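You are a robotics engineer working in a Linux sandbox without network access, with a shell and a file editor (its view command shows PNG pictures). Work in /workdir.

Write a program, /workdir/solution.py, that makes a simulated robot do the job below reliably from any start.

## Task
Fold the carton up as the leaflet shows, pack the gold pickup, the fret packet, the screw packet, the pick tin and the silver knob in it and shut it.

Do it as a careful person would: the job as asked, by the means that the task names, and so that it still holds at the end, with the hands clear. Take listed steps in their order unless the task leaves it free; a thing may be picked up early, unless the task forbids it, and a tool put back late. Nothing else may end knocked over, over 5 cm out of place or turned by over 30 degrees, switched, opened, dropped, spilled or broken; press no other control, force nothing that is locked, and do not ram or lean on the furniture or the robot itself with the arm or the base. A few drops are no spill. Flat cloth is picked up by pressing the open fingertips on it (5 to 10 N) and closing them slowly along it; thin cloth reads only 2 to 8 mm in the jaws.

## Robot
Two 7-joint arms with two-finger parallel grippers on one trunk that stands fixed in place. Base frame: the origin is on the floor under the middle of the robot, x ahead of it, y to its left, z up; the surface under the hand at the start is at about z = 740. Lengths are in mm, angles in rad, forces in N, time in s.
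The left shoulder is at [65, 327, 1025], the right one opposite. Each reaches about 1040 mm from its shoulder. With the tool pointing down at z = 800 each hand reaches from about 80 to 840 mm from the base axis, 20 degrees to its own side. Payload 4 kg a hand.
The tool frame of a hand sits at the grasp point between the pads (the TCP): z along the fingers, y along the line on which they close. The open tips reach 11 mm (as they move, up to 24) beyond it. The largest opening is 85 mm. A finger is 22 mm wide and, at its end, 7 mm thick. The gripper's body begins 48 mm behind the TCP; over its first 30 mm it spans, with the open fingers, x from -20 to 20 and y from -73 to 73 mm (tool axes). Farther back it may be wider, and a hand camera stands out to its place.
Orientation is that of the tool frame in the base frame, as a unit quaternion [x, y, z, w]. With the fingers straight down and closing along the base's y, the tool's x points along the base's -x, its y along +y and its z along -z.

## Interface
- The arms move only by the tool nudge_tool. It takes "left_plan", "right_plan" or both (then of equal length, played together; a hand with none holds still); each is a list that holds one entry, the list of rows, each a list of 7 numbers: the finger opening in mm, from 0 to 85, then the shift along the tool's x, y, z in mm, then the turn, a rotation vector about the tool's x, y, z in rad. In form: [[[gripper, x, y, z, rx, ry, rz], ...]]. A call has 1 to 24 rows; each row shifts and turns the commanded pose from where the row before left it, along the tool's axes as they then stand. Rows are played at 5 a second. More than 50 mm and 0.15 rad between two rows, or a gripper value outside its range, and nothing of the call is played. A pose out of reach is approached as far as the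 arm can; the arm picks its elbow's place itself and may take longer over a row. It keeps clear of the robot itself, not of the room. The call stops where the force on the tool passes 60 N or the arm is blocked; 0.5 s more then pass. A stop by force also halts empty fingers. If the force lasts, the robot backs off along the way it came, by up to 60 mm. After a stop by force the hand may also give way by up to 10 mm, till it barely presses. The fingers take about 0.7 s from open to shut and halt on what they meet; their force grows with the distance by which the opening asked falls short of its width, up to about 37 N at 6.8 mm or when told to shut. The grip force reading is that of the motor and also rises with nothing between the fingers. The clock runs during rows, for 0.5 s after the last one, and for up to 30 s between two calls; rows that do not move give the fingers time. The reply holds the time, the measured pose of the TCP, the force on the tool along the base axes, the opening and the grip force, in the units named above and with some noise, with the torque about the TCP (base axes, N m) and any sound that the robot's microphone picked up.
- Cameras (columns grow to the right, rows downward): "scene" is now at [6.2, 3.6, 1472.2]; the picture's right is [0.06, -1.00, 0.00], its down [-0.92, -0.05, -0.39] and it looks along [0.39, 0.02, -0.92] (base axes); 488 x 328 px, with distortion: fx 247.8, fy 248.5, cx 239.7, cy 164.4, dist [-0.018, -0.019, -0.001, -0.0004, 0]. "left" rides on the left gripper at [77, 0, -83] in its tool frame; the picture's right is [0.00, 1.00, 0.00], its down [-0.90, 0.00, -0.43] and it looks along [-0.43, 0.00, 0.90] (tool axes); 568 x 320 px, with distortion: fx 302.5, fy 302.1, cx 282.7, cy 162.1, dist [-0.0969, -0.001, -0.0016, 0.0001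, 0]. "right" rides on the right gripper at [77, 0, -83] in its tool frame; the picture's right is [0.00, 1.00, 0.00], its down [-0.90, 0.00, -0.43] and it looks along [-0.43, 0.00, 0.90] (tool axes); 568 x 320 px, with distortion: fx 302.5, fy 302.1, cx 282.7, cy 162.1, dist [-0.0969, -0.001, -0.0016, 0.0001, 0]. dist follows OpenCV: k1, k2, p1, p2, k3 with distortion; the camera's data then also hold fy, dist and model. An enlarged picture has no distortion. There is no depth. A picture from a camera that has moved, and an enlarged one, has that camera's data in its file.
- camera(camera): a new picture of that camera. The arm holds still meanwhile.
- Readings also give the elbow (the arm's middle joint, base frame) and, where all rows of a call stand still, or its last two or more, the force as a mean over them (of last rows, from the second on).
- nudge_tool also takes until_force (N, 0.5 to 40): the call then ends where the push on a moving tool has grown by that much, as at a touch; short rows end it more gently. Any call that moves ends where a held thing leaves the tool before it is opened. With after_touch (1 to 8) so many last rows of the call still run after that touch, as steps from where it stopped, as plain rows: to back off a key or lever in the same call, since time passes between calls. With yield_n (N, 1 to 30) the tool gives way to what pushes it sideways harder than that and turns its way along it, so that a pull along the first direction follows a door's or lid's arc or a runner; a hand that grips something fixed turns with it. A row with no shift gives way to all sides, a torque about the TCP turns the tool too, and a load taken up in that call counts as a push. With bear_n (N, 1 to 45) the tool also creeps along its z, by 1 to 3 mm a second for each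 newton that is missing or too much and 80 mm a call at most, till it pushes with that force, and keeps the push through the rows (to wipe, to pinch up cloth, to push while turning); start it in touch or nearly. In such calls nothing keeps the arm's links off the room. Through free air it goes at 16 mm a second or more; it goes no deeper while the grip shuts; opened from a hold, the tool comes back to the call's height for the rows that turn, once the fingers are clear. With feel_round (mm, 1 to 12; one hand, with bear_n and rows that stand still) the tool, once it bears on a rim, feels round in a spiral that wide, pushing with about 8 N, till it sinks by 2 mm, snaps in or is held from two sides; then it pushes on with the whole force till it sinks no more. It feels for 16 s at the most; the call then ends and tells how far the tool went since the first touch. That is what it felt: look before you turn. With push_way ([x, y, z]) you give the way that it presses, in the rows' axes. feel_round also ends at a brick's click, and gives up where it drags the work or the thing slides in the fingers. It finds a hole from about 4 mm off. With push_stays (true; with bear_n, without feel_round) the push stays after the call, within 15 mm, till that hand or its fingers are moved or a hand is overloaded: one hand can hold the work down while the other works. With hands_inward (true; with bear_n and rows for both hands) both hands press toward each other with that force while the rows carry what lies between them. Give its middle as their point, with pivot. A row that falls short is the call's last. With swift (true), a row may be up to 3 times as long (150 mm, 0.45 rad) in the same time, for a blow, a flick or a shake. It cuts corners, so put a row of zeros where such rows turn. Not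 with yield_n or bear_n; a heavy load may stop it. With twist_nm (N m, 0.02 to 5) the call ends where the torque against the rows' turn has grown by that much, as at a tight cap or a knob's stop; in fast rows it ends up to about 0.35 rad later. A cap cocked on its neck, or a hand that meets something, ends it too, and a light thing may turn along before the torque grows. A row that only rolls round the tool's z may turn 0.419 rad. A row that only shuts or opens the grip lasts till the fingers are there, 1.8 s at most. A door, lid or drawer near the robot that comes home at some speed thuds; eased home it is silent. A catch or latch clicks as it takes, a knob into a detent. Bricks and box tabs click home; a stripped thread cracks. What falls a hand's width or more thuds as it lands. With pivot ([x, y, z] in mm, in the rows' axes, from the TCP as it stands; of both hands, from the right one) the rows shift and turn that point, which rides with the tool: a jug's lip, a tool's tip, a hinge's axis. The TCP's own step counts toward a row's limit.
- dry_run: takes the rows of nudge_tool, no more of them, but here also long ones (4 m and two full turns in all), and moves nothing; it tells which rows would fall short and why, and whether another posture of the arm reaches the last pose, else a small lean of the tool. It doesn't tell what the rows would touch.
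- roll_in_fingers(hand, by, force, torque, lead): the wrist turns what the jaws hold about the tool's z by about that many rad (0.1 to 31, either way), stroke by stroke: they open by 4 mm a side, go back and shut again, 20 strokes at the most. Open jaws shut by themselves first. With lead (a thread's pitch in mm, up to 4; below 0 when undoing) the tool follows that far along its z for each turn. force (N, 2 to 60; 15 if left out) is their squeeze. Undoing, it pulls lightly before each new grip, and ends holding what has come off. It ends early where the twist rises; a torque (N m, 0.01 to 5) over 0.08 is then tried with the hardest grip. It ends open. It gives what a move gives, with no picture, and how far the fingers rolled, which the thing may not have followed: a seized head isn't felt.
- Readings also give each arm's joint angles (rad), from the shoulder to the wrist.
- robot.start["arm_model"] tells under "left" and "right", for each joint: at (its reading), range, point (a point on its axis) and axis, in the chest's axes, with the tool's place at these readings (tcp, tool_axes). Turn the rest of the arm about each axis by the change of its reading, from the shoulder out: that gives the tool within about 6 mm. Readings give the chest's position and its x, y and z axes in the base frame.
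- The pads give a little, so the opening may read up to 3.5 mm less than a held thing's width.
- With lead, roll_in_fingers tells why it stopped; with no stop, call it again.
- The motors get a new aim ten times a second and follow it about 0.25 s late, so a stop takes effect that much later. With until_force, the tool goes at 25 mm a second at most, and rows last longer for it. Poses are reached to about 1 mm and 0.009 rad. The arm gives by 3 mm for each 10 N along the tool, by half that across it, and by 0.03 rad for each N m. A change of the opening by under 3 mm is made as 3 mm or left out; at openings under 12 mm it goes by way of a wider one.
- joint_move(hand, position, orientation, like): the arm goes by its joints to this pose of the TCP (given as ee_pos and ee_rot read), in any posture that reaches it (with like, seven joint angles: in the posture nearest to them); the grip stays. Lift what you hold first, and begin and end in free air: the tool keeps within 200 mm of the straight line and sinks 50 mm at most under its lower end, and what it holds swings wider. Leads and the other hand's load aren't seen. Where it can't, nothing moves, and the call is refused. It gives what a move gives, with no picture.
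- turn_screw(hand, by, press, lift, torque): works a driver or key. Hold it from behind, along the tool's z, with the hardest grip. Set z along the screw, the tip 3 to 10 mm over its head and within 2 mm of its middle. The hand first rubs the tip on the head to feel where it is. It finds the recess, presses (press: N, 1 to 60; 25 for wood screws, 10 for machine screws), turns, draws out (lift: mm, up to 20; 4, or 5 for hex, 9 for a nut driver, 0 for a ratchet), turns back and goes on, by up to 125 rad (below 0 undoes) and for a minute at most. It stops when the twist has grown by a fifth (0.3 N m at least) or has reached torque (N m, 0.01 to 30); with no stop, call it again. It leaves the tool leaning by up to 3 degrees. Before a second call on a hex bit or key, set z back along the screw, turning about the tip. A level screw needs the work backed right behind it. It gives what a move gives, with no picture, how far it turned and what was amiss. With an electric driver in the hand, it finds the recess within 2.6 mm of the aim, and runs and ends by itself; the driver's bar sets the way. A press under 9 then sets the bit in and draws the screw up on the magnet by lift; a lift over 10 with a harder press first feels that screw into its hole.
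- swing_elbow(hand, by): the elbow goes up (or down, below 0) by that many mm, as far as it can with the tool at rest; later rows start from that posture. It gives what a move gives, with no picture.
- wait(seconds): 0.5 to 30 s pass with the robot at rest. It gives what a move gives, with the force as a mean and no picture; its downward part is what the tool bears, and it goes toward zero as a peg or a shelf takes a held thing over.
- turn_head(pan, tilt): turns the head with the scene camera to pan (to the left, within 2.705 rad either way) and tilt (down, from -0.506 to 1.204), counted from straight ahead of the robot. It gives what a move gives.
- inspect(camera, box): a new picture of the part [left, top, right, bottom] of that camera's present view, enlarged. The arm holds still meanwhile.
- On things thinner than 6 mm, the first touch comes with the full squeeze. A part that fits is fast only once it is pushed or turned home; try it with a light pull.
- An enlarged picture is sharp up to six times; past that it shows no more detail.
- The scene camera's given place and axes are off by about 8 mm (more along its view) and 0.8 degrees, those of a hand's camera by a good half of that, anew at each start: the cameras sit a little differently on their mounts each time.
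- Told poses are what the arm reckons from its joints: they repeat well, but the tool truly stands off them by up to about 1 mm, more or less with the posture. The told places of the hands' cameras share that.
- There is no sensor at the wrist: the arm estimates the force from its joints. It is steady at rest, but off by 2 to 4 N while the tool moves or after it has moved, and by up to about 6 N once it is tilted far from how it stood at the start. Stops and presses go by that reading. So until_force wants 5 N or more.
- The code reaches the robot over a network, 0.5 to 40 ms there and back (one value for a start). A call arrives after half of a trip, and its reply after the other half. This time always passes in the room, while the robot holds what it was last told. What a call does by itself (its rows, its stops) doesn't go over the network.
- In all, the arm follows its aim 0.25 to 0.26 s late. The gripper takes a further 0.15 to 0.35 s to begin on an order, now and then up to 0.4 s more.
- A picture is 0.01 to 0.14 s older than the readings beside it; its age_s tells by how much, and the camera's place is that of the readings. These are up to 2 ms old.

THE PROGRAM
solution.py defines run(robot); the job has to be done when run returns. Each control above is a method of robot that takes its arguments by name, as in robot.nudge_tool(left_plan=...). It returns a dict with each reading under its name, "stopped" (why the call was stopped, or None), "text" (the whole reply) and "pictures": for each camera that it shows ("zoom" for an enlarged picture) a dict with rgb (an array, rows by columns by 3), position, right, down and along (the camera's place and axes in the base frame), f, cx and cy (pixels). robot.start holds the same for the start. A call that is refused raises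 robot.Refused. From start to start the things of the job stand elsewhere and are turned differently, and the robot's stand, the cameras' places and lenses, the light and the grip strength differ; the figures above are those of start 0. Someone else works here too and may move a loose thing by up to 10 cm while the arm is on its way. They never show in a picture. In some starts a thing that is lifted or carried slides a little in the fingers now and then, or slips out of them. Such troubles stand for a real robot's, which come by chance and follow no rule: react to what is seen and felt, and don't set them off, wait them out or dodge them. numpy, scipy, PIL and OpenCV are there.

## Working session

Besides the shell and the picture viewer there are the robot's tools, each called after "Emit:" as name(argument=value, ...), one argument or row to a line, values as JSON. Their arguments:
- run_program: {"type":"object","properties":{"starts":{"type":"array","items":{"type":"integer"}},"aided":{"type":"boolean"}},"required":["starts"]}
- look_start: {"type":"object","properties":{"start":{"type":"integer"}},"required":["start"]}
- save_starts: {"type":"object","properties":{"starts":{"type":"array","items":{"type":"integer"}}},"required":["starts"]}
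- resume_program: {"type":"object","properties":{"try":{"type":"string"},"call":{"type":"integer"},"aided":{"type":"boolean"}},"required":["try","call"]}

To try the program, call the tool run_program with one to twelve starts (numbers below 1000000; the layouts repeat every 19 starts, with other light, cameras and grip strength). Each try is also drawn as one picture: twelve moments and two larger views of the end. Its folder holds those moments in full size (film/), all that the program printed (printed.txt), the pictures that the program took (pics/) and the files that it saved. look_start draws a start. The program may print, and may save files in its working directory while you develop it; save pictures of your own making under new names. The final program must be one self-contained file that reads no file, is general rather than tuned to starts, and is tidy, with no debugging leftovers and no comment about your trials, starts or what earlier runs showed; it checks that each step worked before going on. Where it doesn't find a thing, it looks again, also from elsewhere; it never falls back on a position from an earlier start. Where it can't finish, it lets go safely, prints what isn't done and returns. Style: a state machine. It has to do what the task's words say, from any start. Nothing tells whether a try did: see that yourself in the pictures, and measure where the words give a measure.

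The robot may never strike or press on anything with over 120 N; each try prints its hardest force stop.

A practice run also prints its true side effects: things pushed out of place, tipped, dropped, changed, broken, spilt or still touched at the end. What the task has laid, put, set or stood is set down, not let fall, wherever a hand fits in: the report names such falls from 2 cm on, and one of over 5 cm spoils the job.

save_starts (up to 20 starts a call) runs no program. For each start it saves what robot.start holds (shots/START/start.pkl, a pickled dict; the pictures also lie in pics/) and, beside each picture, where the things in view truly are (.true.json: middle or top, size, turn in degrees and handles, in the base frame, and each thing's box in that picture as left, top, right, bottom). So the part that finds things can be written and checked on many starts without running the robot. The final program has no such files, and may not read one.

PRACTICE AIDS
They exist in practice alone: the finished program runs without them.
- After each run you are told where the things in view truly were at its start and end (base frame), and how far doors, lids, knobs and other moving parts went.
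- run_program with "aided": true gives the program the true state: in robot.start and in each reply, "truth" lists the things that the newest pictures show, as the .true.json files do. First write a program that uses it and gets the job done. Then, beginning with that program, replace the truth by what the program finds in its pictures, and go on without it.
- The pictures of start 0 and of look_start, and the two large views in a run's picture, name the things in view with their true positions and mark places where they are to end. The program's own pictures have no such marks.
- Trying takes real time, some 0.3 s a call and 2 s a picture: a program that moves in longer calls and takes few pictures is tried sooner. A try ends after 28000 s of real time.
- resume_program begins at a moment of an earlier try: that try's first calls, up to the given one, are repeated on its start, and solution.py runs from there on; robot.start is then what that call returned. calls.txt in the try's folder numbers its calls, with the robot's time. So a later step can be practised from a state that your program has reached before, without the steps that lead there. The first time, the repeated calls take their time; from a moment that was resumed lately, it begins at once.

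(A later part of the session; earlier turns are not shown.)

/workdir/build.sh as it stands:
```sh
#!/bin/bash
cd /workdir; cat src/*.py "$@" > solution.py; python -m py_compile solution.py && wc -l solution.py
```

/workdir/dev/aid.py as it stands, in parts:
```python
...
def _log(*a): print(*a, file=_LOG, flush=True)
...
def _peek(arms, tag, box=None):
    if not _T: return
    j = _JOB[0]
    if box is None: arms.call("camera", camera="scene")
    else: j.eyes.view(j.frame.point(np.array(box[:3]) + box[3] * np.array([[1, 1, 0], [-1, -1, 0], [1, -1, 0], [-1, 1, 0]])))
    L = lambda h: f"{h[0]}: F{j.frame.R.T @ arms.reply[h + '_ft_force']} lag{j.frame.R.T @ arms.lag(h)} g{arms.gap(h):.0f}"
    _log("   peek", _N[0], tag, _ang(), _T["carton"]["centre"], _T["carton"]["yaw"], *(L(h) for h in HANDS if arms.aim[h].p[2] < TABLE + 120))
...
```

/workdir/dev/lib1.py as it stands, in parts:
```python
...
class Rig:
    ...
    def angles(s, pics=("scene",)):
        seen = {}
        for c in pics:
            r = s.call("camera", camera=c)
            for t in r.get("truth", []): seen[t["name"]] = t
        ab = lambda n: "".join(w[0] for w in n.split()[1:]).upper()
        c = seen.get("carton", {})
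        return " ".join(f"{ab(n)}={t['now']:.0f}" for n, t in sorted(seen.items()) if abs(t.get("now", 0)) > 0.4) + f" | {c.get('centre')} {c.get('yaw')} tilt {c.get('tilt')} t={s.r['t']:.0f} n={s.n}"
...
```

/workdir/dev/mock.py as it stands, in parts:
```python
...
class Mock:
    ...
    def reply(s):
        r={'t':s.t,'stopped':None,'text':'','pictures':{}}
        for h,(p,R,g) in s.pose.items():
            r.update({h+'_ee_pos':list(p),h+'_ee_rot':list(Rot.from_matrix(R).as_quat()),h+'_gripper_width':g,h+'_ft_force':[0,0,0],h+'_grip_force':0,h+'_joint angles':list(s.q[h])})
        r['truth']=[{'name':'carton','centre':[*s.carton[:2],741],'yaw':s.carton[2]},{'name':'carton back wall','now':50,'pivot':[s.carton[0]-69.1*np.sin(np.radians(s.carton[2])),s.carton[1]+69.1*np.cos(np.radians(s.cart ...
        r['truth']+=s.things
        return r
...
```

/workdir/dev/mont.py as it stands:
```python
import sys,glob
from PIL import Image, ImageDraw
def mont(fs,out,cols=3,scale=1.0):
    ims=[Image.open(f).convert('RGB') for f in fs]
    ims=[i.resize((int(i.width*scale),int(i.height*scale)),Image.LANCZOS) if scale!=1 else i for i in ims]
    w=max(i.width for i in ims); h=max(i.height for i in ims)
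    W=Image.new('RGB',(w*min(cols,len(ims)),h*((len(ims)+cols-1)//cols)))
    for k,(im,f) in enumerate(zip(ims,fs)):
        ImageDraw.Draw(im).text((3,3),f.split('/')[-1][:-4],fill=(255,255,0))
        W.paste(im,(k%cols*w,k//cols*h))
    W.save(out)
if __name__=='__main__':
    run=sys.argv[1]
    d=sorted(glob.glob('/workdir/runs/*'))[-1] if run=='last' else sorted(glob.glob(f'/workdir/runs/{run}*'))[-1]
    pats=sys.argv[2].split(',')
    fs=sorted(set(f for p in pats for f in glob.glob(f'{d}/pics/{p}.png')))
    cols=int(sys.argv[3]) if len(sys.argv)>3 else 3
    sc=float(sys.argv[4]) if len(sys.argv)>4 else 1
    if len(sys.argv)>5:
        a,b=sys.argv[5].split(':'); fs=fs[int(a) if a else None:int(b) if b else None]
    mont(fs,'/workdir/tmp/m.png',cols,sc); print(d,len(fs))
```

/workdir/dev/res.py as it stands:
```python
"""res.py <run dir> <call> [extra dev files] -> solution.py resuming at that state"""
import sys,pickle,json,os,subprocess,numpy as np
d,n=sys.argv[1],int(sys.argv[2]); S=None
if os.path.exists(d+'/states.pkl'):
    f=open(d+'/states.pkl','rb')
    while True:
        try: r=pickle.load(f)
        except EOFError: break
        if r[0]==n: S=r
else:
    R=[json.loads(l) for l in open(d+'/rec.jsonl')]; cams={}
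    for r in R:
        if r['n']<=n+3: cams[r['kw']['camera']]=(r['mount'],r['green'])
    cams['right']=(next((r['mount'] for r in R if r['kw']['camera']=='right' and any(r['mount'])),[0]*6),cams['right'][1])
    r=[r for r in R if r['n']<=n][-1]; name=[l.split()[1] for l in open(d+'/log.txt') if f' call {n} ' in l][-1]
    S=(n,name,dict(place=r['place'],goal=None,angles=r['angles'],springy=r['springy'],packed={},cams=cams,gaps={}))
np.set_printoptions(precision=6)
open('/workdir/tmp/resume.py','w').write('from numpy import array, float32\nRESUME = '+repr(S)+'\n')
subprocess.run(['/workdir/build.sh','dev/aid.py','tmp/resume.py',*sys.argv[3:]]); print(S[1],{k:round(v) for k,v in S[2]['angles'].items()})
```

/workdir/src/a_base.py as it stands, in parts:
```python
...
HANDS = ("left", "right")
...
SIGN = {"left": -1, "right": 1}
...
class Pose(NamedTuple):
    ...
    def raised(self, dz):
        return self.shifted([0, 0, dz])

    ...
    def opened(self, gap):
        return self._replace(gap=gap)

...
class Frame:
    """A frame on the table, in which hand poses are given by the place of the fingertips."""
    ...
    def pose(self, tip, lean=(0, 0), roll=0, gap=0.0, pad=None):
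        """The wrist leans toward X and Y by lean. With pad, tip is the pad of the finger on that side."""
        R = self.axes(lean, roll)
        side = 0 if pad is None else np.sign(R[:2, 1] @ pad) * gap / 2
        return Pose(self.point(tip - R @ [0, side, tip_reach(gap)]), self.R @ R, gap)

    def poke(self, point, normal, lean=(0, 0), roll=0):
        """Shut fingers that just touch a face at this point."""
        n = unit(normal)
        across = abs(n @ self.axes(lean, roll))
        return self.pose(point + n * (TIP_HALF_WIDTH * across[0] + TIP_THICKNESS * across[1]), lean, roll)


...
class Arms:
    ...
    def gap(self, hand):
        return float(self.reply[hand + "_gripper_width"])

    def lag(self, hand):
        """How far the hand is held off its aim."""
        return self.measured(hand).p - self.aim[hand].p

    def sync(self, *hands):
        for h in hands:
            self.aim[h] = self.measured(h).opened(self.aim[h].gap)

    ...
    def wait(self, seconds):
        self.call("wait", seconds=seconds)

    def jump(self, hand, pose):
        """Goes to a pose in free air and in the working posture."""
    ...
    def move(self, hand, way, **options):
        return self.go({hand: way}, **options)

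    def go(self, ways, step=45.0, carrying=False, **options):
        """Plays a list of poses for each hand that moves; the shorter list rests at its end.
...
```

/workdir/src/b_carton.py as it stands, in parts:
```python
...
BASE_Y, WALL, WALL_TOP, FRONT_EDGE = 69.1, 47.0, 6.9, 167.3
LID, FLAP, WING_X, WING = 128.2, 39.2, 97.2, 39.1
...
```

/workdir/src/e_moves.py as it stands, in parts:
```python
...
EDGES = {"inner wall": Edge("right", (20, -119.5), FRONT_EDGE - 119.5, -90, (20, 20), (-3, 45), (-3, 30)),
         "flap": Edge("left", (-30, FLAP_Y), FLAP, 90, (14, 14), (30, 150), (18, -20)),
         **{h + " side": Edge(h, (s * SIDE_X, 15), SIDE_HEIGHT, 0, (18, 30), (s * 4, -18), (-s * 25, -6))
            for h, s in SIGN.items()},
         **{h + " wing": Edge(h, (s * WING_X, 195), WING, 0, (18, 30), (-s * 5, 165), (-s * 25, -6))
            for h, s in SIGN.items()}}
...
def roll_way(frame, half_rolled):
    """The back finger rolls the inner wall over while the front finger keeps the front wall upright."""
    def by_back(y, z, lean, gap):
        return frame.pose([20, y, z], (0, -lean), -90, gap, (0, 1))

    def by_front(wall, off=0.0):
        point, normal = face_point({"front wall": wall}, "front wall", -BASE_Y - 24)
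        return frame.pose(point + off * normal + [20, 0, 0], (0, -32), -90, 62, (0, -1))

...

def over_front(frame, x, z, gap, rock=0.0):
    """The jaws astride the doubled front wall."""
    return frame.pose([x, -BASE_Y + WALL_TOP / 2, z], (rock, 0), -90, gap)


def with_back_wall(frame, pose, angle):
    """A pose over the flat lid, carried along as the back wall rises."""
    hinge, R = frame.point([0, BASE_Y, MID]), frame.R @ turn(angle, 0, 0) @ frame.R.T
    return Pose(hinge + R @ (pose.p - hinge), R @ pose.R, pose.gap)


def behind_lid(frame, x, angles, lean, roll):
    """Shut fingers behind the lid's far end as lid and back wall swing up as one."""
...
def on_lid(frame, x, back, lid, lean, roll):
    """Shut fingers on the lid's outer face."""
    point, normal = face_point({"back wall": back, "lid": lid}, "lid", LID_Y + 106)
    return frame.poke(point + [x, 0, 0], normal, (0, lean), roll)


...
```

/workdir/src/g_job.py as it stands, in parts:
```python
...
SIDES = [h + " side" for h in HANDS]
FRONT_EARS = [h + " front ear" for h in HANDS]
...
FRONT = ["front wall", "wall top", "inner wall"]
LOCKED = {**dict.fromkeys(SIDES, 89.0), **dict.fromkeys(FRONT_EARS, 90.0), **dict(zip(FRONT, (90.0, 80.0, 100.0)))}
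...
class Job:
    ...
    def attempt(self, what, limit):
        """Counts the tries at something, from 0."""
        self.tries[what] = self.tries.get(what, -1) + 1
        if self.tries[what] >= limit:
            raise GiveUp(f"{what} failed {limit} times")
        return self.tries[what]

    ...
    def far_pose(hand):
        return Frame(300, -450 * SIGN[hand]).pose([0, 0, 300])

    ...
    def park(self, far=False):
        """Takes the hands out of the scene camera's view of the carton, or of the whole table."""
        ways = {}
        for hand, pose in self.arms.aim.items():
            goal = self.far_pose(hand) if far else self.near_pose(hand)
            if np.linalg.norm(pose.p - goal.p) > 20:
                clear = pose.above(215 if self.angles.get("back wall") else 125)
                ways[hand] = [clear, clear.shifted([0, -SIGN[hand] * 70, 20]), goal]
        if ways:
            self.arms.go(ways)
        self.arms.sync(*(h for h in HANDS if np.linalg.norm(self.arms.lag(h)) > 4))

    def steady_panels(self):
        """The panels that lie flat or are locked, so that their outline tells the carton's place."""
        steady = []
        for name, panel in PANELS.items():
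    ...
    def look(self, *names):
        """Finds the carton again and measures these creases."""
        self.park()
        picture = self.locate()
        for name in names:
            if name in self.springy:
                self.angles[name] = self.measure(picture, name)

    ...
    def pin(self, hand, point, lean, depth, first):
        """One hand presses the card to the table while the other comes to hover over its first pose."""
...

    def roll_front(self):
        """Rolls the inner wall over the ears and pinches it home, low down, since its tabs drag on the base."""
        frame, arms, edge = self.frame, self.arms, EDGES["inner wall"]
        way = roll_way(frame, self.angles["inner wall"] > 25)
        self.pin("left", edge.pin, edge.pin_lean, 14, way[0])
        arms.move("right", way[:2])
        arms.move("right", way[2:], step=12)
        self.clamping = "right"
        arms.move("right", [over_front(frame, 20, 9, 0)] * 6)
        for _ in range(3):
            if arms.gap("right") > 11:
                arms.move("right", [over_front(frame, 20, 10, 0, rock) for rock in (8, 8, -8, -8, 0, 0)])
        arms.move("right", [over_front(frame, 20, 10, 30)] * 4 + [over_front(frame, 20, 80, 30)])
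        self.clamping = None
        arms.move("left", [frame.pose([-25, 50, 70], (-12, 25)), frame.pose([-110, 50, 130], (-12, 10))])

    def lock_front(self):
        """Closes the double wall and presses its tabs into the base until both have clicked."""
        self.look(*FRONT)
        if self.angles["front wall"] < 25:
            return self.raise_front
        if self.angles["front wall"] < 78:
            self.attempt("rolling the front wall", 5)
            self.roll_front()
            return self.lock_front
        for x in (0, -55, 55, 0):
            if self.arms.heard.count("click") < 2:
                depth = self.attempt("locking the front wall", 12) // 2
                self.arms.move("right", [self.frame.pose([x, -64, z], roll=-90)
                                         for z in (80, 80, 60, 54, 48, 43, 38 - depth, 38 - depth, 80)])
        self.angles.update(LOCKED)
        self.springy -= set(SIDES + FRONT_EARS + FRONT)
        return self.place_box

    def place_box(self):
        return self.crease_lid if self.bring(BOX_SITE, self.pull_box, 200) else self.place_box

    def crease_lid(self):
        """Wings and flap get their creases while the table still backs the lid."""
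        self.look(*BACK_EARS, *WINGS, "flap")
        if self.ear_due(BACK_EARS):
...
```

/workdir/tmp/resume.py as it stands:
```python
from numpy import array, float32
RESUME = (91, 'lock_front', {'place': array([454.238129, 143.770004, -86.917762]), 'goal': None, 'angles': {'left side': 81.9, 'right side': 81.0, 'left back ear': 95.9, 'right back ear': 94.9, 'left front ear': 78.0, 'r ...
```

Emit:
resume_program(
  try="045_start9",
  call=91,
  aided=true,
)

```text
start 9: the program ran to its end; ended at 226 s after 23 calls; force stops 0; side effects: spares is still touched; picture: runs/047_start9/film.png
truly, at the start (base frame, mm): carton middle [400.0, 131.0, 741.0], turned -69.0 degrees; gold pickup middle [499.0, -292.0, 751.0], turned 4.0 degrees; carton inside top [402.0, 132.0, 743.0], turned -69.0 degrees; fret packet middle [347.0, -146.0, 749.0], turned -157.0 degrees; screw packet middle [484.0, -117.0, 750.0], turned -26.0 degrees; pick tin middle [348.0, -243.0, 748.0], turned 36.0 degrees; silver knob middle [512.0, -184.0, 750.0], turned -5.0 degrees; carton back wall middle [487.0, 165.0, 741.0], turned to -0.0 degrees (shut 90.0, open 0.0); carton right back ear middle [531.0, 48.0, 741.0], turned to 0.0 degrees (shut 90.0, open 0.0); carton lid middle [569.0, 196.0, 741.0], turned to -0.0 degrees (shut 90.0, open 0.0); carton right lid wing middle [612.0, 90.0, 741.0], turned to 0.0 degrees (shut 90.0, open 0.0); carton right side middle [445.0, 15.0, 741.0], turned to 0.0 degrees (shut 90.0, open 0.0); carton lid flap middle [646.0, 226.0, 741.0], turned to 0.0 degrees (shut 90.0, open 0.0); carton left back ear middle [442.0, 281.0, 741.0], turned to 0.0 degrees (shut 90.0, open 0.0); carton left lid wing middle [530.0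, 304.0, 741.0], turned to 0.0 degrees (shut 90.0, open 0.0); thumbwheel post middle [440.0, -394.0, 760.0], turned -90.0 degrees
truly, at the end (base frame, mm): carton middle [457.0, 143.0, 741.0], turned -87.0 degrees; gold pickup middle [499.0, -292.0, 751.0], turned 4.0 degrees; carton inside top [459.0, 143.0, 743.0], turned -87.0 degrees; fret packet middle [347.0, -146.0, 749.0], turned -157.0 degrees; screw packet middle [484.0, -117.0, 750.0], turned -26.0 degrees; pick tin middle [348.0, -243.0, 748.0], turned 36.0 degrees; silver knob middle [512.0, -184.0, 750.0], turned -5.0 degrees; carton back wall middle [550.0, 148.0, 742.0], turned to 0.4 degrees (shut 90.0, open 0.0); carton inner wall middle [379.0, 139.0, 795.0], turned to 65.4 degrees (shut 90.0, open 0.0); carton wall top middle [359.0, 138.0, 782.0], turned to 37.8 degrees (shut 90.0, open 0.0); carton left back ear middle [516.0, 223.0, 766.0], turned to 95.8 degrees (shut 90.0, open 0.0); carton right back ear middle [525.0, 70.0, 767.0], turned to 94.8 degrees (shut 90.0, open 0.0); carton front wall middle [373.0, 139.0, 760.0], turned to 51.1 degrees (shut 90.0, open 0.0); carton right front ear middle [393.0, 65.0, 767.0], turned to 83.9 degrees (shut 90.0, open 0.0); carton left side middle [452.0, 246.0, 765.0], turned to 86.8 degrees (shut 90.0, open 0.0); carton left front ear middle [385.0, 213.0, 767.0], turned to 84.7 degrees (shut 90.0, open 0.0)
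truly, parts that move: carton back wall turns from 90 (shut) to 0 (open) degrees: -0 at the start, -0 to 0.4 on the way, 0.4 at the end; carton right back ear turns from 90 (shut) to 0 (open) degrees: 0 at the start, 0 to 94.9 on the way, 94.8 at the end; carton lid turns from 90 (shut) to 0 (open) degrees: -0 at the start, -0.1 to -0 on the way, -0.1 at the end; carton right lid wing turns from 90 (shut) to 0 (open) degrees: 0 at the start, 0 to 0 on the way, 0 at the end; carton right side turns from 90 (shut) to 0 (open) degrees: 0 at the start, 0 to 88.2 on the way, 88.2 at the end; carton lid flap turns from 90 (shut) to 0 (open) degrees: 0 at the start, 0 to 0 on the way, 0 at the end; carton left back ear turns from 90 (shut) to 0 (open) degrees: 0 at the start, 0 to 95.9 on the way, 95.8 at the end; carton left lid wing turns from 90 (shut) to 0 (open) degrees: 0 at the start, 0 to 0 on the way, 0 at the end
61s FW=51 IW=65 LBE=96 LFE=85 LS=87 RBE=95 RFE=84 WT=38 {}
```

```bash
cd /workdir; cat $(ls -d runs/* | tail -1)/log.txt | cut -c1-230 | sed 's/LBE=[0-9]* //; s/RBE=[0-9]* //'
```

```text
   fit [454.2 143.9 -86.9] share 1.00 err [-2.8  0.9  0.1] tilt 0 | IW=9 LFE=78 LS=79 RFE=78 RS=79
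      front wall: seen None true 47
      wall top: seen None true None
      inner wall: seen None true 9
   STOP 97 _main:1677 stopped in row 23 (right hand): the held thing left the tool; the commanded pose is now the measured one
   peek 99 rolled FW=89 IW=101 LFE=90 RFE=90 RS=88 WT=65 [457.0, 143.0, 741.0] -87.0 l: F[-2.5 -4.1 27.2] lag[ 0.5  0.2 12.8] g0 r: F[0.1 3.2 4.1] lag[ 0.1 -0.6  0.5] g21
   peek 101 pinch FW=90 IW=112 LFE=90 RFE=90 RS=88 WT=68 [457.0, 143.0, 741.0] -87.0 l: F[-1.6 -4.5 26.8] lag[ 0.4  0.1 12.8] g0 r: F[-0.9  7.   1.1] lag[-0.   2.2 -1.4] g9
   peek 103 down 6 FW=90 IW=113 LFE=90 RFE=90 RS=88 WT=67 [457.0, 143.0, 741.0] -87.0 l: F[-1.4 -4.6 26.7] lag[ 0.4  0.1 12.8] g0 r: F[-0.4  7.1  4.3] lag[0.1 2.2 1.6] g9
   peek 105 down 3 FW=90 IW=113 LFE=90 RFE=90 RS=88 WT=67 [457.0, 143.0, 741.0] -87.0 l: F[-1.6 -4.4 26.6] lag[ 0.5  0.1 12.8] g0 r: F[ 2.2  6.  10. ] lag[0.1 2.2 4.6] g9
   peek 107 down 0 FW=90 IW=113 LFE=90 RFE=90 RS=88 WT=67 [457.0, 143.0, 741.0] -87.0 l: F[-1.6 -4.2 26.5] lag[ 0.5  0.1 12.8] g0 r: F[ 4.6  4.5 13.2] lag[-0.   2.2  7.5] g9
   peek 109 down -3 FW=90 IW=113 LFE=90 RFE=90 RS=88 WT=68 [457.0, 143.0, 741.0] -87.0 l: F[-1.4 -4.  26.1] lag[ 0.5  0.1 12.8] g0 r: F[ 5.4  3.3 17.9] lag[-0.   2.2 10.5] g9
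   peek 111 open FW=89 IW=108 LFE=90 RFE=90 RS=88 WT=62 [457.0, 143.0, 741.0] -87.0 l: F[-1.4 -4.2 26.5] lag[ 0.5  0.2 12.8] g0 r: F[0.2 3.6 0.9] lag[-0.2 -1.1 -0.6] g30
   peek 113 up FW=51 IW=65 LFE=85 LS=87 RFE=84 WT=38 [457.0, 143.0, 741.0] -87.0 l: F[-1.7 -3.2 26.7] lag[ 0.6  0.5 12.8] g0 r: F[-0.   1.4  0.2] lag[ 0.1 -1.7 -0.8] g30
   peek 114 end FW=51 IW=65 LFE=85 LS=87 RFE=84 WT=38 [457.0, 143.0, 741.0] -87.0 l: F[-1.7 -3.2 26.7] lag[ 0.6  0.5 12.8] g0 r: F[-0.   1.4  0.2] lag[ 0.1 -1.7 -0.8] g30
```

```bash
cd /workdir; cat > dev/x4.py <<'E'
def _main(j, state):
    j.look(*FRONT)
    frame, arms, edge = j.frame, j.arms, EDGES["inner wall"]
    way = roll_way(frame, False)
    j.pin("left", edge.pin, edge.pin_lean, 14, way[0])
    arms.move("right", way[:2])
    B = None
    arms.move("right", way[2:], step=12); _peek(arms, f"rolled", B)
    arms.move("right", [over_front(frame, 20, 10, 0)] * 6); _peek(arms, "pinch", B)
    for z in (-5, -10, -15, -20):
        arms.move("right", [over_front(frame, 20, z, 0)] * 3, step=6); _peek(arms, f"down {z}", B)
    arms.move("right", [over_front(frame, 20, 4, 0)] * 3); _peek(arms, f"back", B)
    arms.move("right", [over_front(frame, 20, 6, 30)] * 4); _peek(arms, "open", B)
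    arms.move("right", [over_front(frame, 20, 80, 30)]); _peek(arms, "up", B)
E
python dev/res.py runs/045_start9 91 dev/x4.py; cat > lg <<'E'
#!/bin/bash
# lg [run] : short log of the last run
d=${1:+$(ls -d runs/$1* | tail -1)}; d=${d:-$(ls -d runs/* | tail -1)}
cut -c1-230 $d/log.txt | sed 's/the commanded pose is now the measured one//'
E
chmod +x lg
```

```text
1683 solution.py
lock_front {'left side': 82, 'right side': 81, 'left back ear': 96, 'right back ear': 95, 'left front ear': 78, 'right front ear': 78, 'front wall': 47, 'wall top': 20, 'inner wall': 9}
```

Emit:
resume_program(
  try="045_start9",
  call=91,
  aided=true,
)

```text
start 9: the program ran to its end; ended at 227 s after 25 calls; force stops 0; side effects: spares is still touched; picture: runs/048_start9/film.png
truly, at the start (base frame, mm): carton middle [400.0, 131.0, 741.0], turned -69.0 degrees; gold pickup middle [499.0, -292.0, 751.0], turned 4.0 degrees; carton inside top [402.0, 132.0, 743.0], turned -69.0 degrees; fret packet middle [347.0, -146.0, 749.0], turned -157.0 degrees; screw packet middle [484.0, -117.0, 750.0], turned -26.0 degrees; pick tin middle [348.0, -243.0, 748.0], turned 36.0 degrees; silver knob middle [512.0, -184.0, 750.0], turned -5.0 degrees; carton back wall middle [487.0, 165.0, 741.0], turned to -0.0 degrees (shut 90.0, open 0.0); carton right back ear middle [531.0, 48.0, 741.0], turned to 0.0 degrees (shut 90.0, open 0.0); carton lid middle [569.0, 196.0, 741.0], turned to -0.0 degrees (shut 90.0, open 0.0); carton right lid wing middle [612.0, 90.0, 741.0], turned to 0.0 degrees (shut 90.0, open 0.0); carton right side middle [445.0, 15.0, 741.0], turned to 0.0 degrees (shut 90.0, open 0.0); carton lid flap middle [646.0, 226.0, 741.0],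 turned to 0.0 degrees (shut 90.0, open 0.0); carton left back ear middle [442.0, 281.0, 741.0], turned to 0.0 degrees (shut 90.0, open 0.0); carton left lid wing middle [530.0, 304.0, 741.0], turned to 0.0 degrees (shut 90.0, open 0.0); thumbwheel post middle [440.0, -394.0, 760.0], turned -90.0 degrees
truly, at the end (base frame, mm): carton middle [457.0, 143.0, 741.0], turned -87.0 degrees; gold pickup middle [499.0, -292.0, 751.0], turned 4.0 degrees; carton inside top [459.0, 143.0, 743.0], turned -87.0 degrees; fret packet middle [347.0, -146.0, 749.0], turned -157.0 degrees; screw packet middle [484.0, -117.0, 750.0], turned -26.0 degrees; pick tin middle [348.0, -243.0, 748.0], turned 36.0 degrees; silver knob middle [512.0, -184.0, 750.0], turned -5.0 degrees; carton back wall middle [550.0, 148.0, 742.0], turned to 0.3 degrees (shut 90.0, open 0.0); carton inner wall middle [379.0, 139.0, 795.0], turned to 68.5 degrees (shut 90.0, open 0.0); carton wall top middle [358.0, 138.0, 782.0], turned to 35.1 degrees (shut 90.0, open 0.0); carton left back ear middle [516.0, 223.0, 766.0], turned to 95.8 degrees (shut 90.0, open 0.0); carton right back ear middle [524.0, 70.0, 767.0], turned to 94.8 degrees (shut 90.0, open 0.0); carton front wall middle [373.0, 139.0, 760.0], turned to 51.2 degrees (shut 90.0, open 0.0); carton right front ear middle [392.0, 65.0, 767.0], turned to 84.0 degrees (shut 90.0, open 0.0); carton left side middle [452.0, 246.0, 765.0], turned to 86.9 degrees (shut 90.0, open 0.0); carton left front ear middle [385.0, 213.0, 767.0], turned to 84.8 degrees (shut 90.0, open 0.0)
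truly, parts that move: carton back wall turns from 90 (shut) to 0 (open) degrees: -0 at the start, -0 to 0.3 on the way, 0.3 at the end; carton right back ear turns from 90 (shut) to 0 (open) degrees: 0 at the start, 0 to 94.9 on the way, 94.8 at the end; carton lid turns from 90 (shut) to 0 (open) degrees: -0 at the start, -0.1 to -0 on the way, -0.1 at the end; carton right lid wing turns from 90 (shut) to 0 (open) degrees: 0 at the start, 0 to 0 on the way, 0 at the end; carton right side turns from 90 (shut) to 0 (open) degrees: 0 at the start, 0 to 88.1 on the way, 88 at the end; carton lid flap turns from 90 (shut) to 0 (open) degrees: 0 at the start, 0 to 0 on the way, 0 at the end; carton left back ear turns from 90 (shut) to 0 (open) degrees: 0 at the start, 0 to 95.9 on the way, 95.8 at the end; carton left lid wing turns from 90 (shut) to 0 (open) degrees: 0 at the start, 0 to 0 on the way, 0 at the end
68s FW=51 IW=68 LBE=96 LFE=85 LS=87 RBE=95 RFE=84 WT=35 {}
```

```bash
cd /workdir; ./lg | sed 's/LBE=[0-9]* //; s/RBE=[0-9]* //' | tail -n +5
```

```text
   STOP 97 _main:1677 stopped in row 24 (right hand): the held thing left the tool; 
   peek 99 rolled FW=89 IW=103 LFE=90 RFE=90 RS=87 WT=60 [457.0, 143.0, 741.0] -87.0 l: F[-2.7 -5.  28.2] lag[ 0.5  0.5 12.6] g0 r: F[-0.8  3.1  1.9] lag[0.4 1.  0.7] g22
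   peek 101 pinch FW=90 IW=118 LFE=90 RFE=90 RS=88 WT=62 [456.0, 143.0, 741.0] -87.0 l: F[-2.1 -5.2 28.1] lag[ 0.5  0.4 12.6] g0 r: F[-0.7  6.6 -0.1] lag[ 0.8  1.8 -1.3] g9
   peek 103 down -5 FW=90 IW=118 LFE=90 RFE=90 RS=88 WT=62 [456.0, 143.0, 741.0] -87.0 l: F[-1.9 -4.4 27.1] lag[ 0.5  0.4 12.6] g0 r: F[ 7.7 -0.  24.5] lag[ 0.7  1.8 13.6] g9
   peek 105 down -10 FW=90 IW=118 LFE=90 RFE=90 RS=88 WT=62 [457.0, 143.0, 741.0] -87.0 l: F[-1.9 -4.4 27.2] lag[ 0.6  0.5 12.6] g0 r: F[11.  -1.9 31.7] lag[ 0.7  1.8 18.6] g9
   force 106 _main:1680 {'left': 27, 'right': 44}
   peek 107 down -15 FW=90 IW=117 LFE=90 RFE=90 RS=88 WT=62 [457.0, 143.0, 741.0] -87.0 l: F[-2.  -3.8 26.7] lag[ 0.6  0.5 12.6] g0 r: F[13.1 -3.9 41.3] lag[ 0.6  1.9 23.6] g9
   force 108 _main:1680 {'left': 27, 'right': 48}
   peek 109 down -20 FW=90 IW=117 LFE=90 RFE=90 RS=88 WT=63 [457.0, 143.0, 741.0] -87.0 l: F[-2.1 -3.8 26.8] lag[ 0.5  0.6 12.6] g0 r: F[13.9 -3.7 46.2] lag[ 0.5  1.9 28.4] g9
   peek 111 back FW=90 IW=116 LFE=90 RFE=90 RS=88 WT=63 [457.0, 143.0, 741.0] -87.0 l: F[-2.1 -4.6 27.6] lag[ 0.5  0.7 12.6] g0 r: F[2.7 4.8 6.8] lag[0.5 1.9 4.4] g9
   peek 113 open FW=89 IW=111 LFE=90 RFE=90 RS=88 WT=56 [457.0, 143.0, 741.0] -87.0 l: F[-1.9 -4.7 27.6] lag[ 0.5  0.7 12.6] g0 r: F[-1.4  2.4  0.2] lag[-0.  -0.   0.1] g30
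   peek 115 up FW=51 IW=68 LFE=85 LS=87 RFE=84 WT=35 [457.0, 143.0, 741.0] -87.0 l: F[-0.6 -3.5 26.3] lag[ 0.6  1.  12.6] g0 r: F[-0.1  1.5 -1. ] lag[-0.2 -0.8 -0.2] g30
   peek 116 end FW=51 IW=68 LFE=85 LS=87 RFE=84 WT=35 [457.0, 143.0, 741.0] -87.0 l: F[-0.6 -3.5 26.3] lag[ 0.6  1.  12.6] g0 r: F[-0.1  1.5 -1. ] lag[-0.2 -0.8 -0.2] g30
```

```bash
cd /workdir; python - <<'E'
import re
p='src/e_moves.py'; s=open(p).read()
s=s.replace("return frame.pose([20, y, z], (0, -lean), -90, gap, (0, 1))","return frame.pose([40, y, z], (0, -lean), -90, gap, (0, 1))")
s=s.replace("point + off * normal + [20, 0, 0], (0, -32)","point + off * normal + [40, 0, 0], (0, -32)")
open(p,'w').write(s)
E
cat > dev/x4.py <<'E'
def _main(j, state):
    j.look(*FRONT)
    frame, arms, edge = j.frame, j.arms, EDGES["inner wall"]
    way = roll_way(frame, False)
    j.pin("left", edge.pin, edge.pin_lean, 14, way[0])
    arms.move("right", way[:2])
    B = (0, -69, 30, 160)
    arms.move("right", way[2:], step=12); _peek(arms, f"rolled", None)
    top = lambda z: frame.poke(np.array([-75, -65, z]), [0, 0, 1], (-35, 0))
    arms.move("left", [frame.pose([-25, 50, 70], (-12, 25)), frame.pose([-75, 20, 80], (-30, 15)), top(80), top(60), top(52), top(44), top(44)]); _peek(arms, f"preload", B)
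    arms.move("right", [over_front(frame, 40, 9, 0)] * 6); _peek(arms, "pinch", B)
    arms.move("left", [top(36)] * 3); _peek(arms, f"press", None)
    arms.move("right", [over_front(frame, 40, 9, 30)] * 4); _peek(arms, "open", None)
    arms.go({"right": [over_front(frame, 40, 80, 30)], "left": [top(80)]}); _peek(arms, "up", B)
E
python dev/res.py runs/045_start9 91 dev/x4.py
```

```text
1683 solution.py
lock_front {'left side': 82, 'right side': 81, 'left back ear': 96, 'right back ear': 95, 'left front ear': 78, 'right front ear': 78, 'front wall': 47, 'wall top': 20, 'inner wall': 9}
```

Emit:
resume_program(
  try="045_start9",
  call=91,
  aided=true,
)

```text
start 9: the program ran to its end; ended at 226 s after 18 calls; force stops 0; side effects: none; picture: runs/049_start9/film.png
truly, at the start (base frame, mm): carton middle [400.0, 131.0, 741.0], turned -69.0 degrees; gold pickup middle [499.0, -292.0, 751.0], turned 4.0 degrees; carton inside top [402.0, 132.0, 743.0], turned -69.0 degrees; fret packet middle [347.0, -146.0, 749.0], turned -157.0 degrees; screw packet middle [484.0, -117.0, 750.0], turned -26.0 degrees; pick tin middle [348.0, -243.0, 748.0], turned 36.0 degrees; silver knob middle [512.0, -184.0, 750.0], turned -5.0 degrees; carton back wall middle [487.0, 165.0, 741.0], turned to -0.0 degrees (shut 90.0, open 0.0); carton right back ear middle [531.0, 48.0, 741.0], turned to 0.0 degrees (shut 90.0, open 0.0); carton lid middle [569.0, 196.0, 741.0], turned to -0.0 degrees (shut 90.0, open 0.0); carton right lid wing middle [612.0, 90.0, 741.0], turned to 0.0 degrees (shut 90.0, open 0.0); carton right side middle [445.0, 15.0, 741.0], turned to 0.0 degrees (shut 90.0, open 0.0); carton lid flap middle [646.0, 226.0, 741.0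], turned to 0.0 degrees (shut 90.0, open 0.0); carton left back ear middle [442.0, 281.0, 741.0], turned to 0.0 degrees (shut 90.0, open 0.0); carton left lid wing middle [530.0, 304.0, 741.0], turned to 0.0 degrees (shut 90.0, open 0.0); thumbwheel post middle [440.0, -394.0, 760.0], turned -90.0 degrees
truly, at the end (base frame, mm): carton middle [454.0, 143.0, 742.0], turned -88.0 degrees; gold pickup middle [499.0, -292.0, 751.0], turned 4.0 degrees; carton inside top [456.0, 143.0, 743.0], turned -88.0 degrees; fret packet middle [347.0, -146.0, 749.0], turned -157.0 degrees; screw packet middle [484.0, -117.0, 750.0], turned -26.0 degrees; pick tin middle [348.0, -243.0, 748.0], turned 36.0 degrees; silver knob middle [512.0, -184.0, 750.0], turned -5.0 degrees; carton wall top middle [388.0, 140.0, 789.0], turned to 86.3 degrees (shut 90.0, open 0.0); carton left front ear middle [385.0, 213.0, 765.0], turned to 89.6 degrees (shut 90.0, open 0.0); carton right front ear middle [391.0, 68.0, 765.0], turned to 89.6 degrees (shut 90.0, open 0.0); carton inner wall middle [392.0, 140.0, 766.0], turned to 92.8 degrees (shut 90.0, open 0.0); carton front wall middle [385.0, 140.0, 765.0], turned to 89.4 degrees (shut 90.0, open 0.0); carton left side middle [450.0, 245.0, 765.0], turned to 89.1 degrees (shut 90.0, open 0.0); carton right side middle [458.0, 41.0, 765.0], turned to 89.1 degrees (shut 90.0, open 0.0); carton left back ear middle [514.0, 221.0, 765.0], turned to 95.7 degrees (shut 90.0, open 0.0); carton right back ear middle [520.0, 70.0, 765.0], turned to 94.6 degrees (shut 90.0, open 0.0)
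truly, parts that move: carton back wall turns from 90 (shut) to 0 (open) degrees: -0 at the start, -0 to 0.2 on the way, 0.2 at the end; carton right back ear turns from 90 (shut) to 0 (open) degrees: 0 at the start, 0 to 94.9 on the way, 94.6 at the end; carton lid turns from 90 (shut) to 0 (open) degrees: -0 at the start, -0.1 to -0 on the way, -0.1 at the end; carton right lid wing turns from 90 (shut) to 0 (open) degrees: 0 at the start, 0 to 0 on the way, 0 at the end; carton right side turns from 90 (shut) to 0 (open) degrees: 0 at the start, 0 to 89.1 on the way, 89.1 at the end; carton lid flap turns from 90 (shut) to 0 (open) degrees: 0 at the start, 0 to 0 on the way, 0 at the end; carton left back ear turns from 90 (shut) to 0 (open) degrees: 0 at the start, 0 to 95.9 on the way, 95.7 at the end; carton left lid wing turns from 90 (shut) to 0 (open) degrees: 0 at the start, 0 to 0 on the way, 0 at the end
61s FW=89 IW=93 LBE=96 LFE=90 LS=89 RBE=95 RFE=90 RS=89 WT=86 {}
```

```bash
cd /workdir; ./lg | sed 's/LBE=[0-9]* //; s/RBE=[0-9]* //' | tail -n +5; python dev/mont.py last '*zoom' 3 1 2:5
```

```text
   peek 98 rolled FW=89 IW=106 LFE=90 RFE=90 RS=87 WT=57 [457.0, 143.0, 741.0] -87.0 l: F[-2.3 -4.3 25. ] lag[ 0.7  0.6 12.7] g0 r: F[-1.4  1.7  3.9] lag[-0.   0.7  0.4] g23
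   peek 100 preload FW=90 IW=104 LFE=90 LS=88 RFE=90 RS=88 WT=62 [456.0, 143.0, 742.0] -87.0 l: F[-2.7  2.  16. ] lag[1.6 0.3 6.3] g0 r: F[1.5 1.5 0.3] lag[ 0.5 -1.6 -1.1] g22
   peek 102 pinch FW=90 IW=110 LFE=90 LS=88 RFE=90 RS=88 WT=70 [455.0, 142.0, 741.0] -88.0 l: F[-0.8  1.5 13.3] lag[1.4 0.5 5.6] g0 r: F[1.7 1.8 0.5] lag[ 0.4 -0.2 -1.5] g9
   peek 104 press FW=90 IW=110 LFE=90 LS=88 RFE=90 RS=88 WT=70 [455.0, 142.0, 742.0] -88.0 l: F[-2.6 -1.6 32.8] lag[ 1.3  0.5 13.2] g0 r: F[1.4 3.9 0.5] lag[ 0.4 -0.1 -1.5] g9
   > 105 _main:1682 heard: click, click
   peek 106 open FW=90 IW=93 LFE=90 LS=89 RFE=90 RS=89 WT=86 [455.0, 142.0, 742.0] -88.0 l: F[-1.8  1.  28.1] lag[ 1.4  1.3 11.8] g0 r: F[0.1 1.  0. ] lag[ 0.4 -1.5 -0.5] g30
   peek 108 up FW=89 IW=93 LFE=90 LS=89 RFE=90 RS=89 WT=86 [454.0, 143.0, 742.0] -88.0 l: F[-1.7  4.  -2. ] lag[ 0.2 -0.2  0.1] g0 r: F[-0.6  0.6 -0.1] lag[ 0.2 -0.7 -0.6] g30
   peek 109 end FW=89 IW=93 LFE=90 LS=89 RFE=90 RS=89 WT=86 [454.0, 143.0, 742.0] -88.0 l: F[-1.7  4.  -2. ] lag[ 0.2 -0.2  0.1] g0 r: F[-0.6  0.6 -0.1] lag[ 0.2 -0.7 -0.6] g30
/workdir/runs/049_start9 3
```

```bash
cd /workdir; python - <<'E'
p='src/e_moves.py'; s=open(p).read()
s=s.replace('''def over_front(frame, x, z, gap, rock=0.0):
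    """The jaws astride the doubled front wall."""
    return frame.pose([x, -BASE_Y + WALL_TOP / 2, z], (rock, 0), -90, gap)
''','''def over_front(frame, x, z, gap, rock=0.0):
    """The jaws astride the doubled front wall."""
    return frame.pose([x, -BASE_Y + WALL_TOP / 2, z], (rock, 0), -90, gap)


def on_front(frame, z):
    """Shut fingers on the wall top's left end, leaning away from the other hand."""
    return frame.poke(np.array([-75, -BASE_Y + WALL_TOP / 2, z]), [0, 0, 1], (-35, 0))
''')
open(p,'w').write(s)
p='src/g_job.py'; s=open(p).read()
a=s.index("    def roll_front(self):"); b=s.index("    def place_box(self):")
s=s[:a]+'''    def roll_front(self):
        """Rolls the inner wall over the ears and pinches it in while the left finger presses its tabs down."""
        frame, arms, edge = self.frame, self.arms, EDGES["inner wall"]
        way = roll_way(frame, self.angles["inner wall"] > 25)
        self.pin("left", edge.pin, edge.pin_lean, 14, way[0])
        arms.move("right", way[:2])
        arms.move("right", way[2:], step=12)
        arms.move("left", [frame.pose([-25, 50, 70], (-12, 25)), frame.pose([-75, 20, 80], (-30, 15))]
                  + [on_front(frame, z) for z in (80, 60, 52)])
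        self.clamping = "right"
        for _ in range(3):
            arms.move("left", [on_front(frame, 45)] * 2)
            arms.move("right", [over_front(frame, 40, 9, 0)] * 6)
            if arms.gap("right") > 11:
                arms.move("right", [over_front(frame, 40, 10, 0, rock) for rock in (8, 8, -8, -8, 0, 0)])
            arms.move("left", [on_front(frame, z) for z in (41, 37, 37)])
            arms.move("right", [over_front(frame, 40, 9, 22)] * 5)
            if self.clicks() >= 2:
                break
        self.clamping = None
        arms.go({"right": [over_front(frame, 40, z, 30) for z in (9, 9, 80)], "left": [on_front(frame, 80)]})

    def clicks(self):
        return self.arms.heard.count("click")

    def lock_front(self):
        """Closes the double wall until it stands and both of its tabs have clicked."""
        self.look(*FRONT)
        if self.angles["front wall"] < 25:
            return self.raise_front
        if self.angles["front wall"] < 78:
            self.attempt("rolling the front wall", 5)
            self.arms.heard = ""
            self.roll_front()
            return self.lock_front
        if self.clicks() < 2:
            retry = self.attempt("locking the front wall", 6)
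            self.arms.move("right", [self.frame.pose([(0, -55, 55)[retry % 3], -64, z], roll=-90)
                                     for z in (80, 80, 60, 54, 48, 43, 38 - retry, 38 - retry, 80)])
            return self.lock_front
        self.angles.update(LOCKED)
        self.springy -= set(SIDES + FRONT_EARS + FRONT)
        return self.place_box

'''+s[b:]
s=s.replace("return Frame(300, -450 * SIGN[hand]).pose([0, 0, 300])","return Frame(300, -450 * SIGN[hand]).pose([0, 0, 300], roll=-30 * SIGN[hand])")
s=s.replace('''        self.arms.sync(*(h for h in HANDS if np.linalg.norm(self.arms.lag(h)) > 4))
''','''        self.arms.sync(*(h for h in HANDS if np.linalg.norm(self.arms.lag(h)) > 4))
        for hand in filter(self.arms.twisted, HANDS):
            self.arms.move(hand, [self.far_pose(hand)])
            self.arms.jump(hand, self.far_pose(hand))
''')
open(p,'w').write(s)
p='src/a_base.py'; s=open(p).read()
s=s.replace('''    def sync(self, *hands):''','''    def twisted(self, hand):
        """Whether the shoulder has swung over into its other posture, in which its range is short."""
        return self.reply[hand + "_joint angles"][1] < 0

    def sync(self, *hands):''')
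open(p,'w').write(s)
E
cat > dev/x5.py <<'E'
def _main(j, state):
    j.look("back wall", "lid")
    frame, arms = j.frame, j.arms
    B = (0, 120, 50, 230)
    wing = frame.pose([-WING_X + 1, 185, 13], (4, 25))
    j.pin("right", (45, -20), (15, -12), 12, wing.opened(30).raised(50))
    arms.move("left", [wing.opened(30).raised(50)] + [wing.opened(30)] * 2)
    arms.move("left", [wing] * 3); _peek(arms, "grip", B)
    arms.move("left", [with_back_wall(frame, wing, a) for a in np.linspace(8, 62, 8)]); _peek(arms, "62", B)
    arms.wait(2)
    arms.move("left", [with_back_wall(frame, wing.opened(30).raised(dz), 62) for dz in (0, 0, 0, 60)]); _peek(arms, "free", B)
    sweep = behind_lid(frame, -30, range(14, 63, 8), 22, 0)
    arms.move("left", [frame.pose([-100, 200, 190]), frame.pose([-60, 285, 150], (0, 2)), frame.pose([-30, 285, 25], (0, 10))], step=40); _peek(arms, "behind", B)
    arms.move("left", sweep, step=25); _peek(arms, "swept", B)
    more = [on_lid(frame, -30, b, c, 22, 0) for b, c in ((62, 15), (70, 18), (78, 21), (85, 22))]
    arms.move("left", more, step=25); _peek(arms, "85", B)
    sweep += more
    arms.wait(6)
    arms.move("left", sweep[:1:-1] + [frame.pose([-90, 235, 90], (0, 8)), frame.pose([-190, 225, 110])]); _peek(arms, "off", B)
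    j.park(); _peek(arms, "parked", B)
    _log(np.degrees(arms.reply["left_joint angles"]), np.degrees(arms.reply["right_joint angles"]))
    j.park(True)
    _log(np.degrees(arms.reply["left_joint angles"]), np.degrees(arms.reply["right_joint angles"]))
E
python dev/res.py runs/045_start5 186 dev/x5.py
```

```text
1714 solution.py
raise_lid {'left side': 89, 'right side': 89, 'left back ear': 96, 'right back ear': 95, 'left front ear': 90, 'right front ear': 90, 'front wall': 90, 'wall top': 80, 'inner wall': 100, 'left wing': 96, 'right wing': 91, 'flap': 55}
```

Emit:
resume_program(
  try="045_start5",
  call=186,
  aided=true,
)

```text
start 5: the program ran to its end; ended at 439 s after 24 calls; force stops 0; side effects: none; picture: runs/050_start5/film.png
truly, at the start (base frame, mm): carton middle [376.0, 245.0, 741.0], turned -118.0 degrees; gold pickup middle [333.0, 66.0, 751.0], turned -108.0 degrees; carton inside top [378.0, 244.0, 743.0], turned -118.0 degrees; fret packet middle [429.0, 9.0, 749.0], turned 30.0 degrees; screw packet middle [511.0, -142.0, 750.0], turned -62.0 degrees; pick tin middle [386.0, -67.0, 748.0], turned 120.0 degrees; silver knob middle [494.0, -22.0, 750.0], turned 71.0 degrees; carton left back ear middle [516.0, 313.0, 741.0], turned to 0.0 degrees (shut 90.0, open 0.0); carton left lid wing middle [592.0, 261.0, 741.0], turned to 0.0 degrees (shut 90.0, open 0.0); carton left side middle [435.0, 356.0, 741.0], turned to 0.0 degrees (shut 90.0, open 0.0); carton back wall middle [459.0, 202.0, 741.0], turned to -0.0 degrees (shut 90.0, open 0.0); carton lid middle [536.0, 161.0, 741.0], turned to -0.0 degrees (shut 90.0, open 0.0); carton lid flap middle [610.0, 123.0, 741.0], turned to 0.0 degrees (shut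 90.0, open 0.0); carton left front ear middle [350.0, 400.0, 741.0], turned to -0.0 degrees (shut 90.0, open 0.0); thumbwheel post middle [440.0, -294.0, 760.0], turned -90.0 degrees; amber volume knob middle [370.0, -275.0, 748.0], turned -90.0 degrees
truly, at the end (base frame, mm): carton middle [393.0, 216.0, 741.0], turned -89.0 degrees; gold pickup middle [293.0, -5.0, 751.0], turned -107.0 degrees; carton inside top [395.0, 216.0, 743.0], turned -89.0 degrees; fret packet middle [429.0, 9.0, 749.0], turned 30.0 degrees; screw packet middle [511.0, -142.0, 750.0], turned -62.0 degrees; pick tin middle [386.0, -67.0, 748.0], turned 120.0 degrees; silver knob middle [494.0, -22.0, 750.0], turned 71.0 degrees; switch tip middle [300.0, -400.0, 749.0], turned -90.0 degrees; black tone knob middle [370.0, -443.0, 748.0], turned -90.0 degrees; amber volume knob middle [370.0, -387.0, 748.0], turned -90.0 degrees; knurled gold stud middle [440.0, -426.0, 756.0], turned -90.0 degrees; knurled gold stud middle [440.0, -382.0, 756.0], turned -90.0 degrees; carton left side middle [391.0, 317.0, 765.0], turned to 89.8 degrees (shut 90.0, open 0.0); black tone knob middle [370.0, -331.0, 748.0], turned -90.0 degrees; knurled switch nut middle [300.0, -320.0, 743.0], turned -90.0 degrees; carton left lid wing middle [528.0, 314.0, 834.0], turned to 94.6 degrees (shut 90.0, open 0.0)
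truly, parts that move: carton left back ear turns from 90 (shut) to 0 (open) degrees: 0 at the start, -27.9 to 163.2 on the way, 95.8 at the end; carton left lid wing turns from 90 (shut) to 0 (open) degrees: 0 at the start, 0 to 163.4 on the way, 94.6 at the end; carton left side turns from 90 (shut) to 0 (open) degrees: 0 at the start, 0 to 146.6 on the way, 89.8 at the end; carton back wall turns from 90 (shut) to 0 (open) degrees: -0 at the start, -0.1 to 90.7 on the way, 44.8 at the end; carton lid turns from 90 (shut) to 0 (open) degrees: -0 at the start, -1.5 to 13.6 on the way, 13.6 at the end; carton lid flap turns from 90 (shut) to 0 (open) degrees: 0 at the start, 0 to 94.7 on the way, 46.7 at the end; carton left front ear turns from 90 (shut) to 0 (open) degrees: -0 at the start, -27.9 to 150.1 on the way, 89.6 at the end; carton inner wall turns from 90 (shut) to 0 (open) degrees: -0 at the start, -0 to 109.1 on the way, 95 at the end
87s LW=95 LS=90 {}
```

```bash
cd /workdir; ./lg | sed -E 's/(LBE|RBE|LFE|RFE|LS|RS|IW|WT|FW)=[0-9]* //g' ; python dev/mont.py last '*zoom' 3 1 0:9
```

```text
   fit [392.3 214.2 -88.5] share 1.00 err [-0.7 -0.8  0.5] tilt 0 | LW=96 WT=84
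   peek 192 grip LW=94 F=47 [393.0, 215.0, 741.0] -89.0 l: F[-1.3 -1.6 -0.2] lag[-0.6  0.1 -0.1] g3 r: F[ 5.3 -1.8 20.3] lag[-0.3 -0.4 10.5] g0
   peek 194 62 LW=94 L=3 F=47 [393.0, 216.0, 742.0] -89.0 r: F[ 4.7 -0.2 20.7] lag[-1.2 -0.2 10.7] g0
   joints 196 _main:1702 left [-43.  42. -86. 145. 102.  63.  64.]
   peek 197 free BW=19 LW=95 [394.0, 216.0, 741.0] -89.0 r: F[ 3.6  0.2 19.9] lag[-1.4 -0.2 10.5] g0
   peek 199 behind BW=19 LW=95 F=46 [394.0, 216.0, 741.0] -89.0 l: F[-0.9 -0.5 -1.5] lag[-0.4  1.  -0.3] g0 r: F[ 3.6 -0.3 20.3] lag[-1.5 -0.2 10.5] g0
   peek 201 swept BW=57 LW=95 L=7 F=47 [394.0, 216.0, 741.0] -89.0 r: F[ 3.5 -0.2 19.8] lag[-1.6 -0.2 10.5] g0
   peek 203 85 BW=91 LW=95 L=14 F=47 [394.0, 216.0, 741.0] -89.0 r: F[ 3.4  0.1 19.5] lag[-1.7 -0.2 10.5] g0
   peek 206 off BW=45 LW=95 [394.0, 216.0, 741.0] -89.0 r: F[ 4.2 -0.  20. ] lag[-1.9 -0.3 10.8] g0
   peek 208 parked LW=95 RW=96 [393.0, 216.0, 741.0] -89.0
[-72.2  48.8 -95.5 109.5  49.4  81.3 143.9] [ -6.3  42.  -75.6  97.4  41.9  74.6 102.5]
[ -99.6   34.9 -114.4  106.5   31.6   89.6  130.5] [ -92.5   42.4 -118.5  106.5   36.6   95.8  120.7]
   peek 210 end LW=95 [393.0, 216.0, 741.0] -89.0
/workdir/runs/050_start5 9
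```

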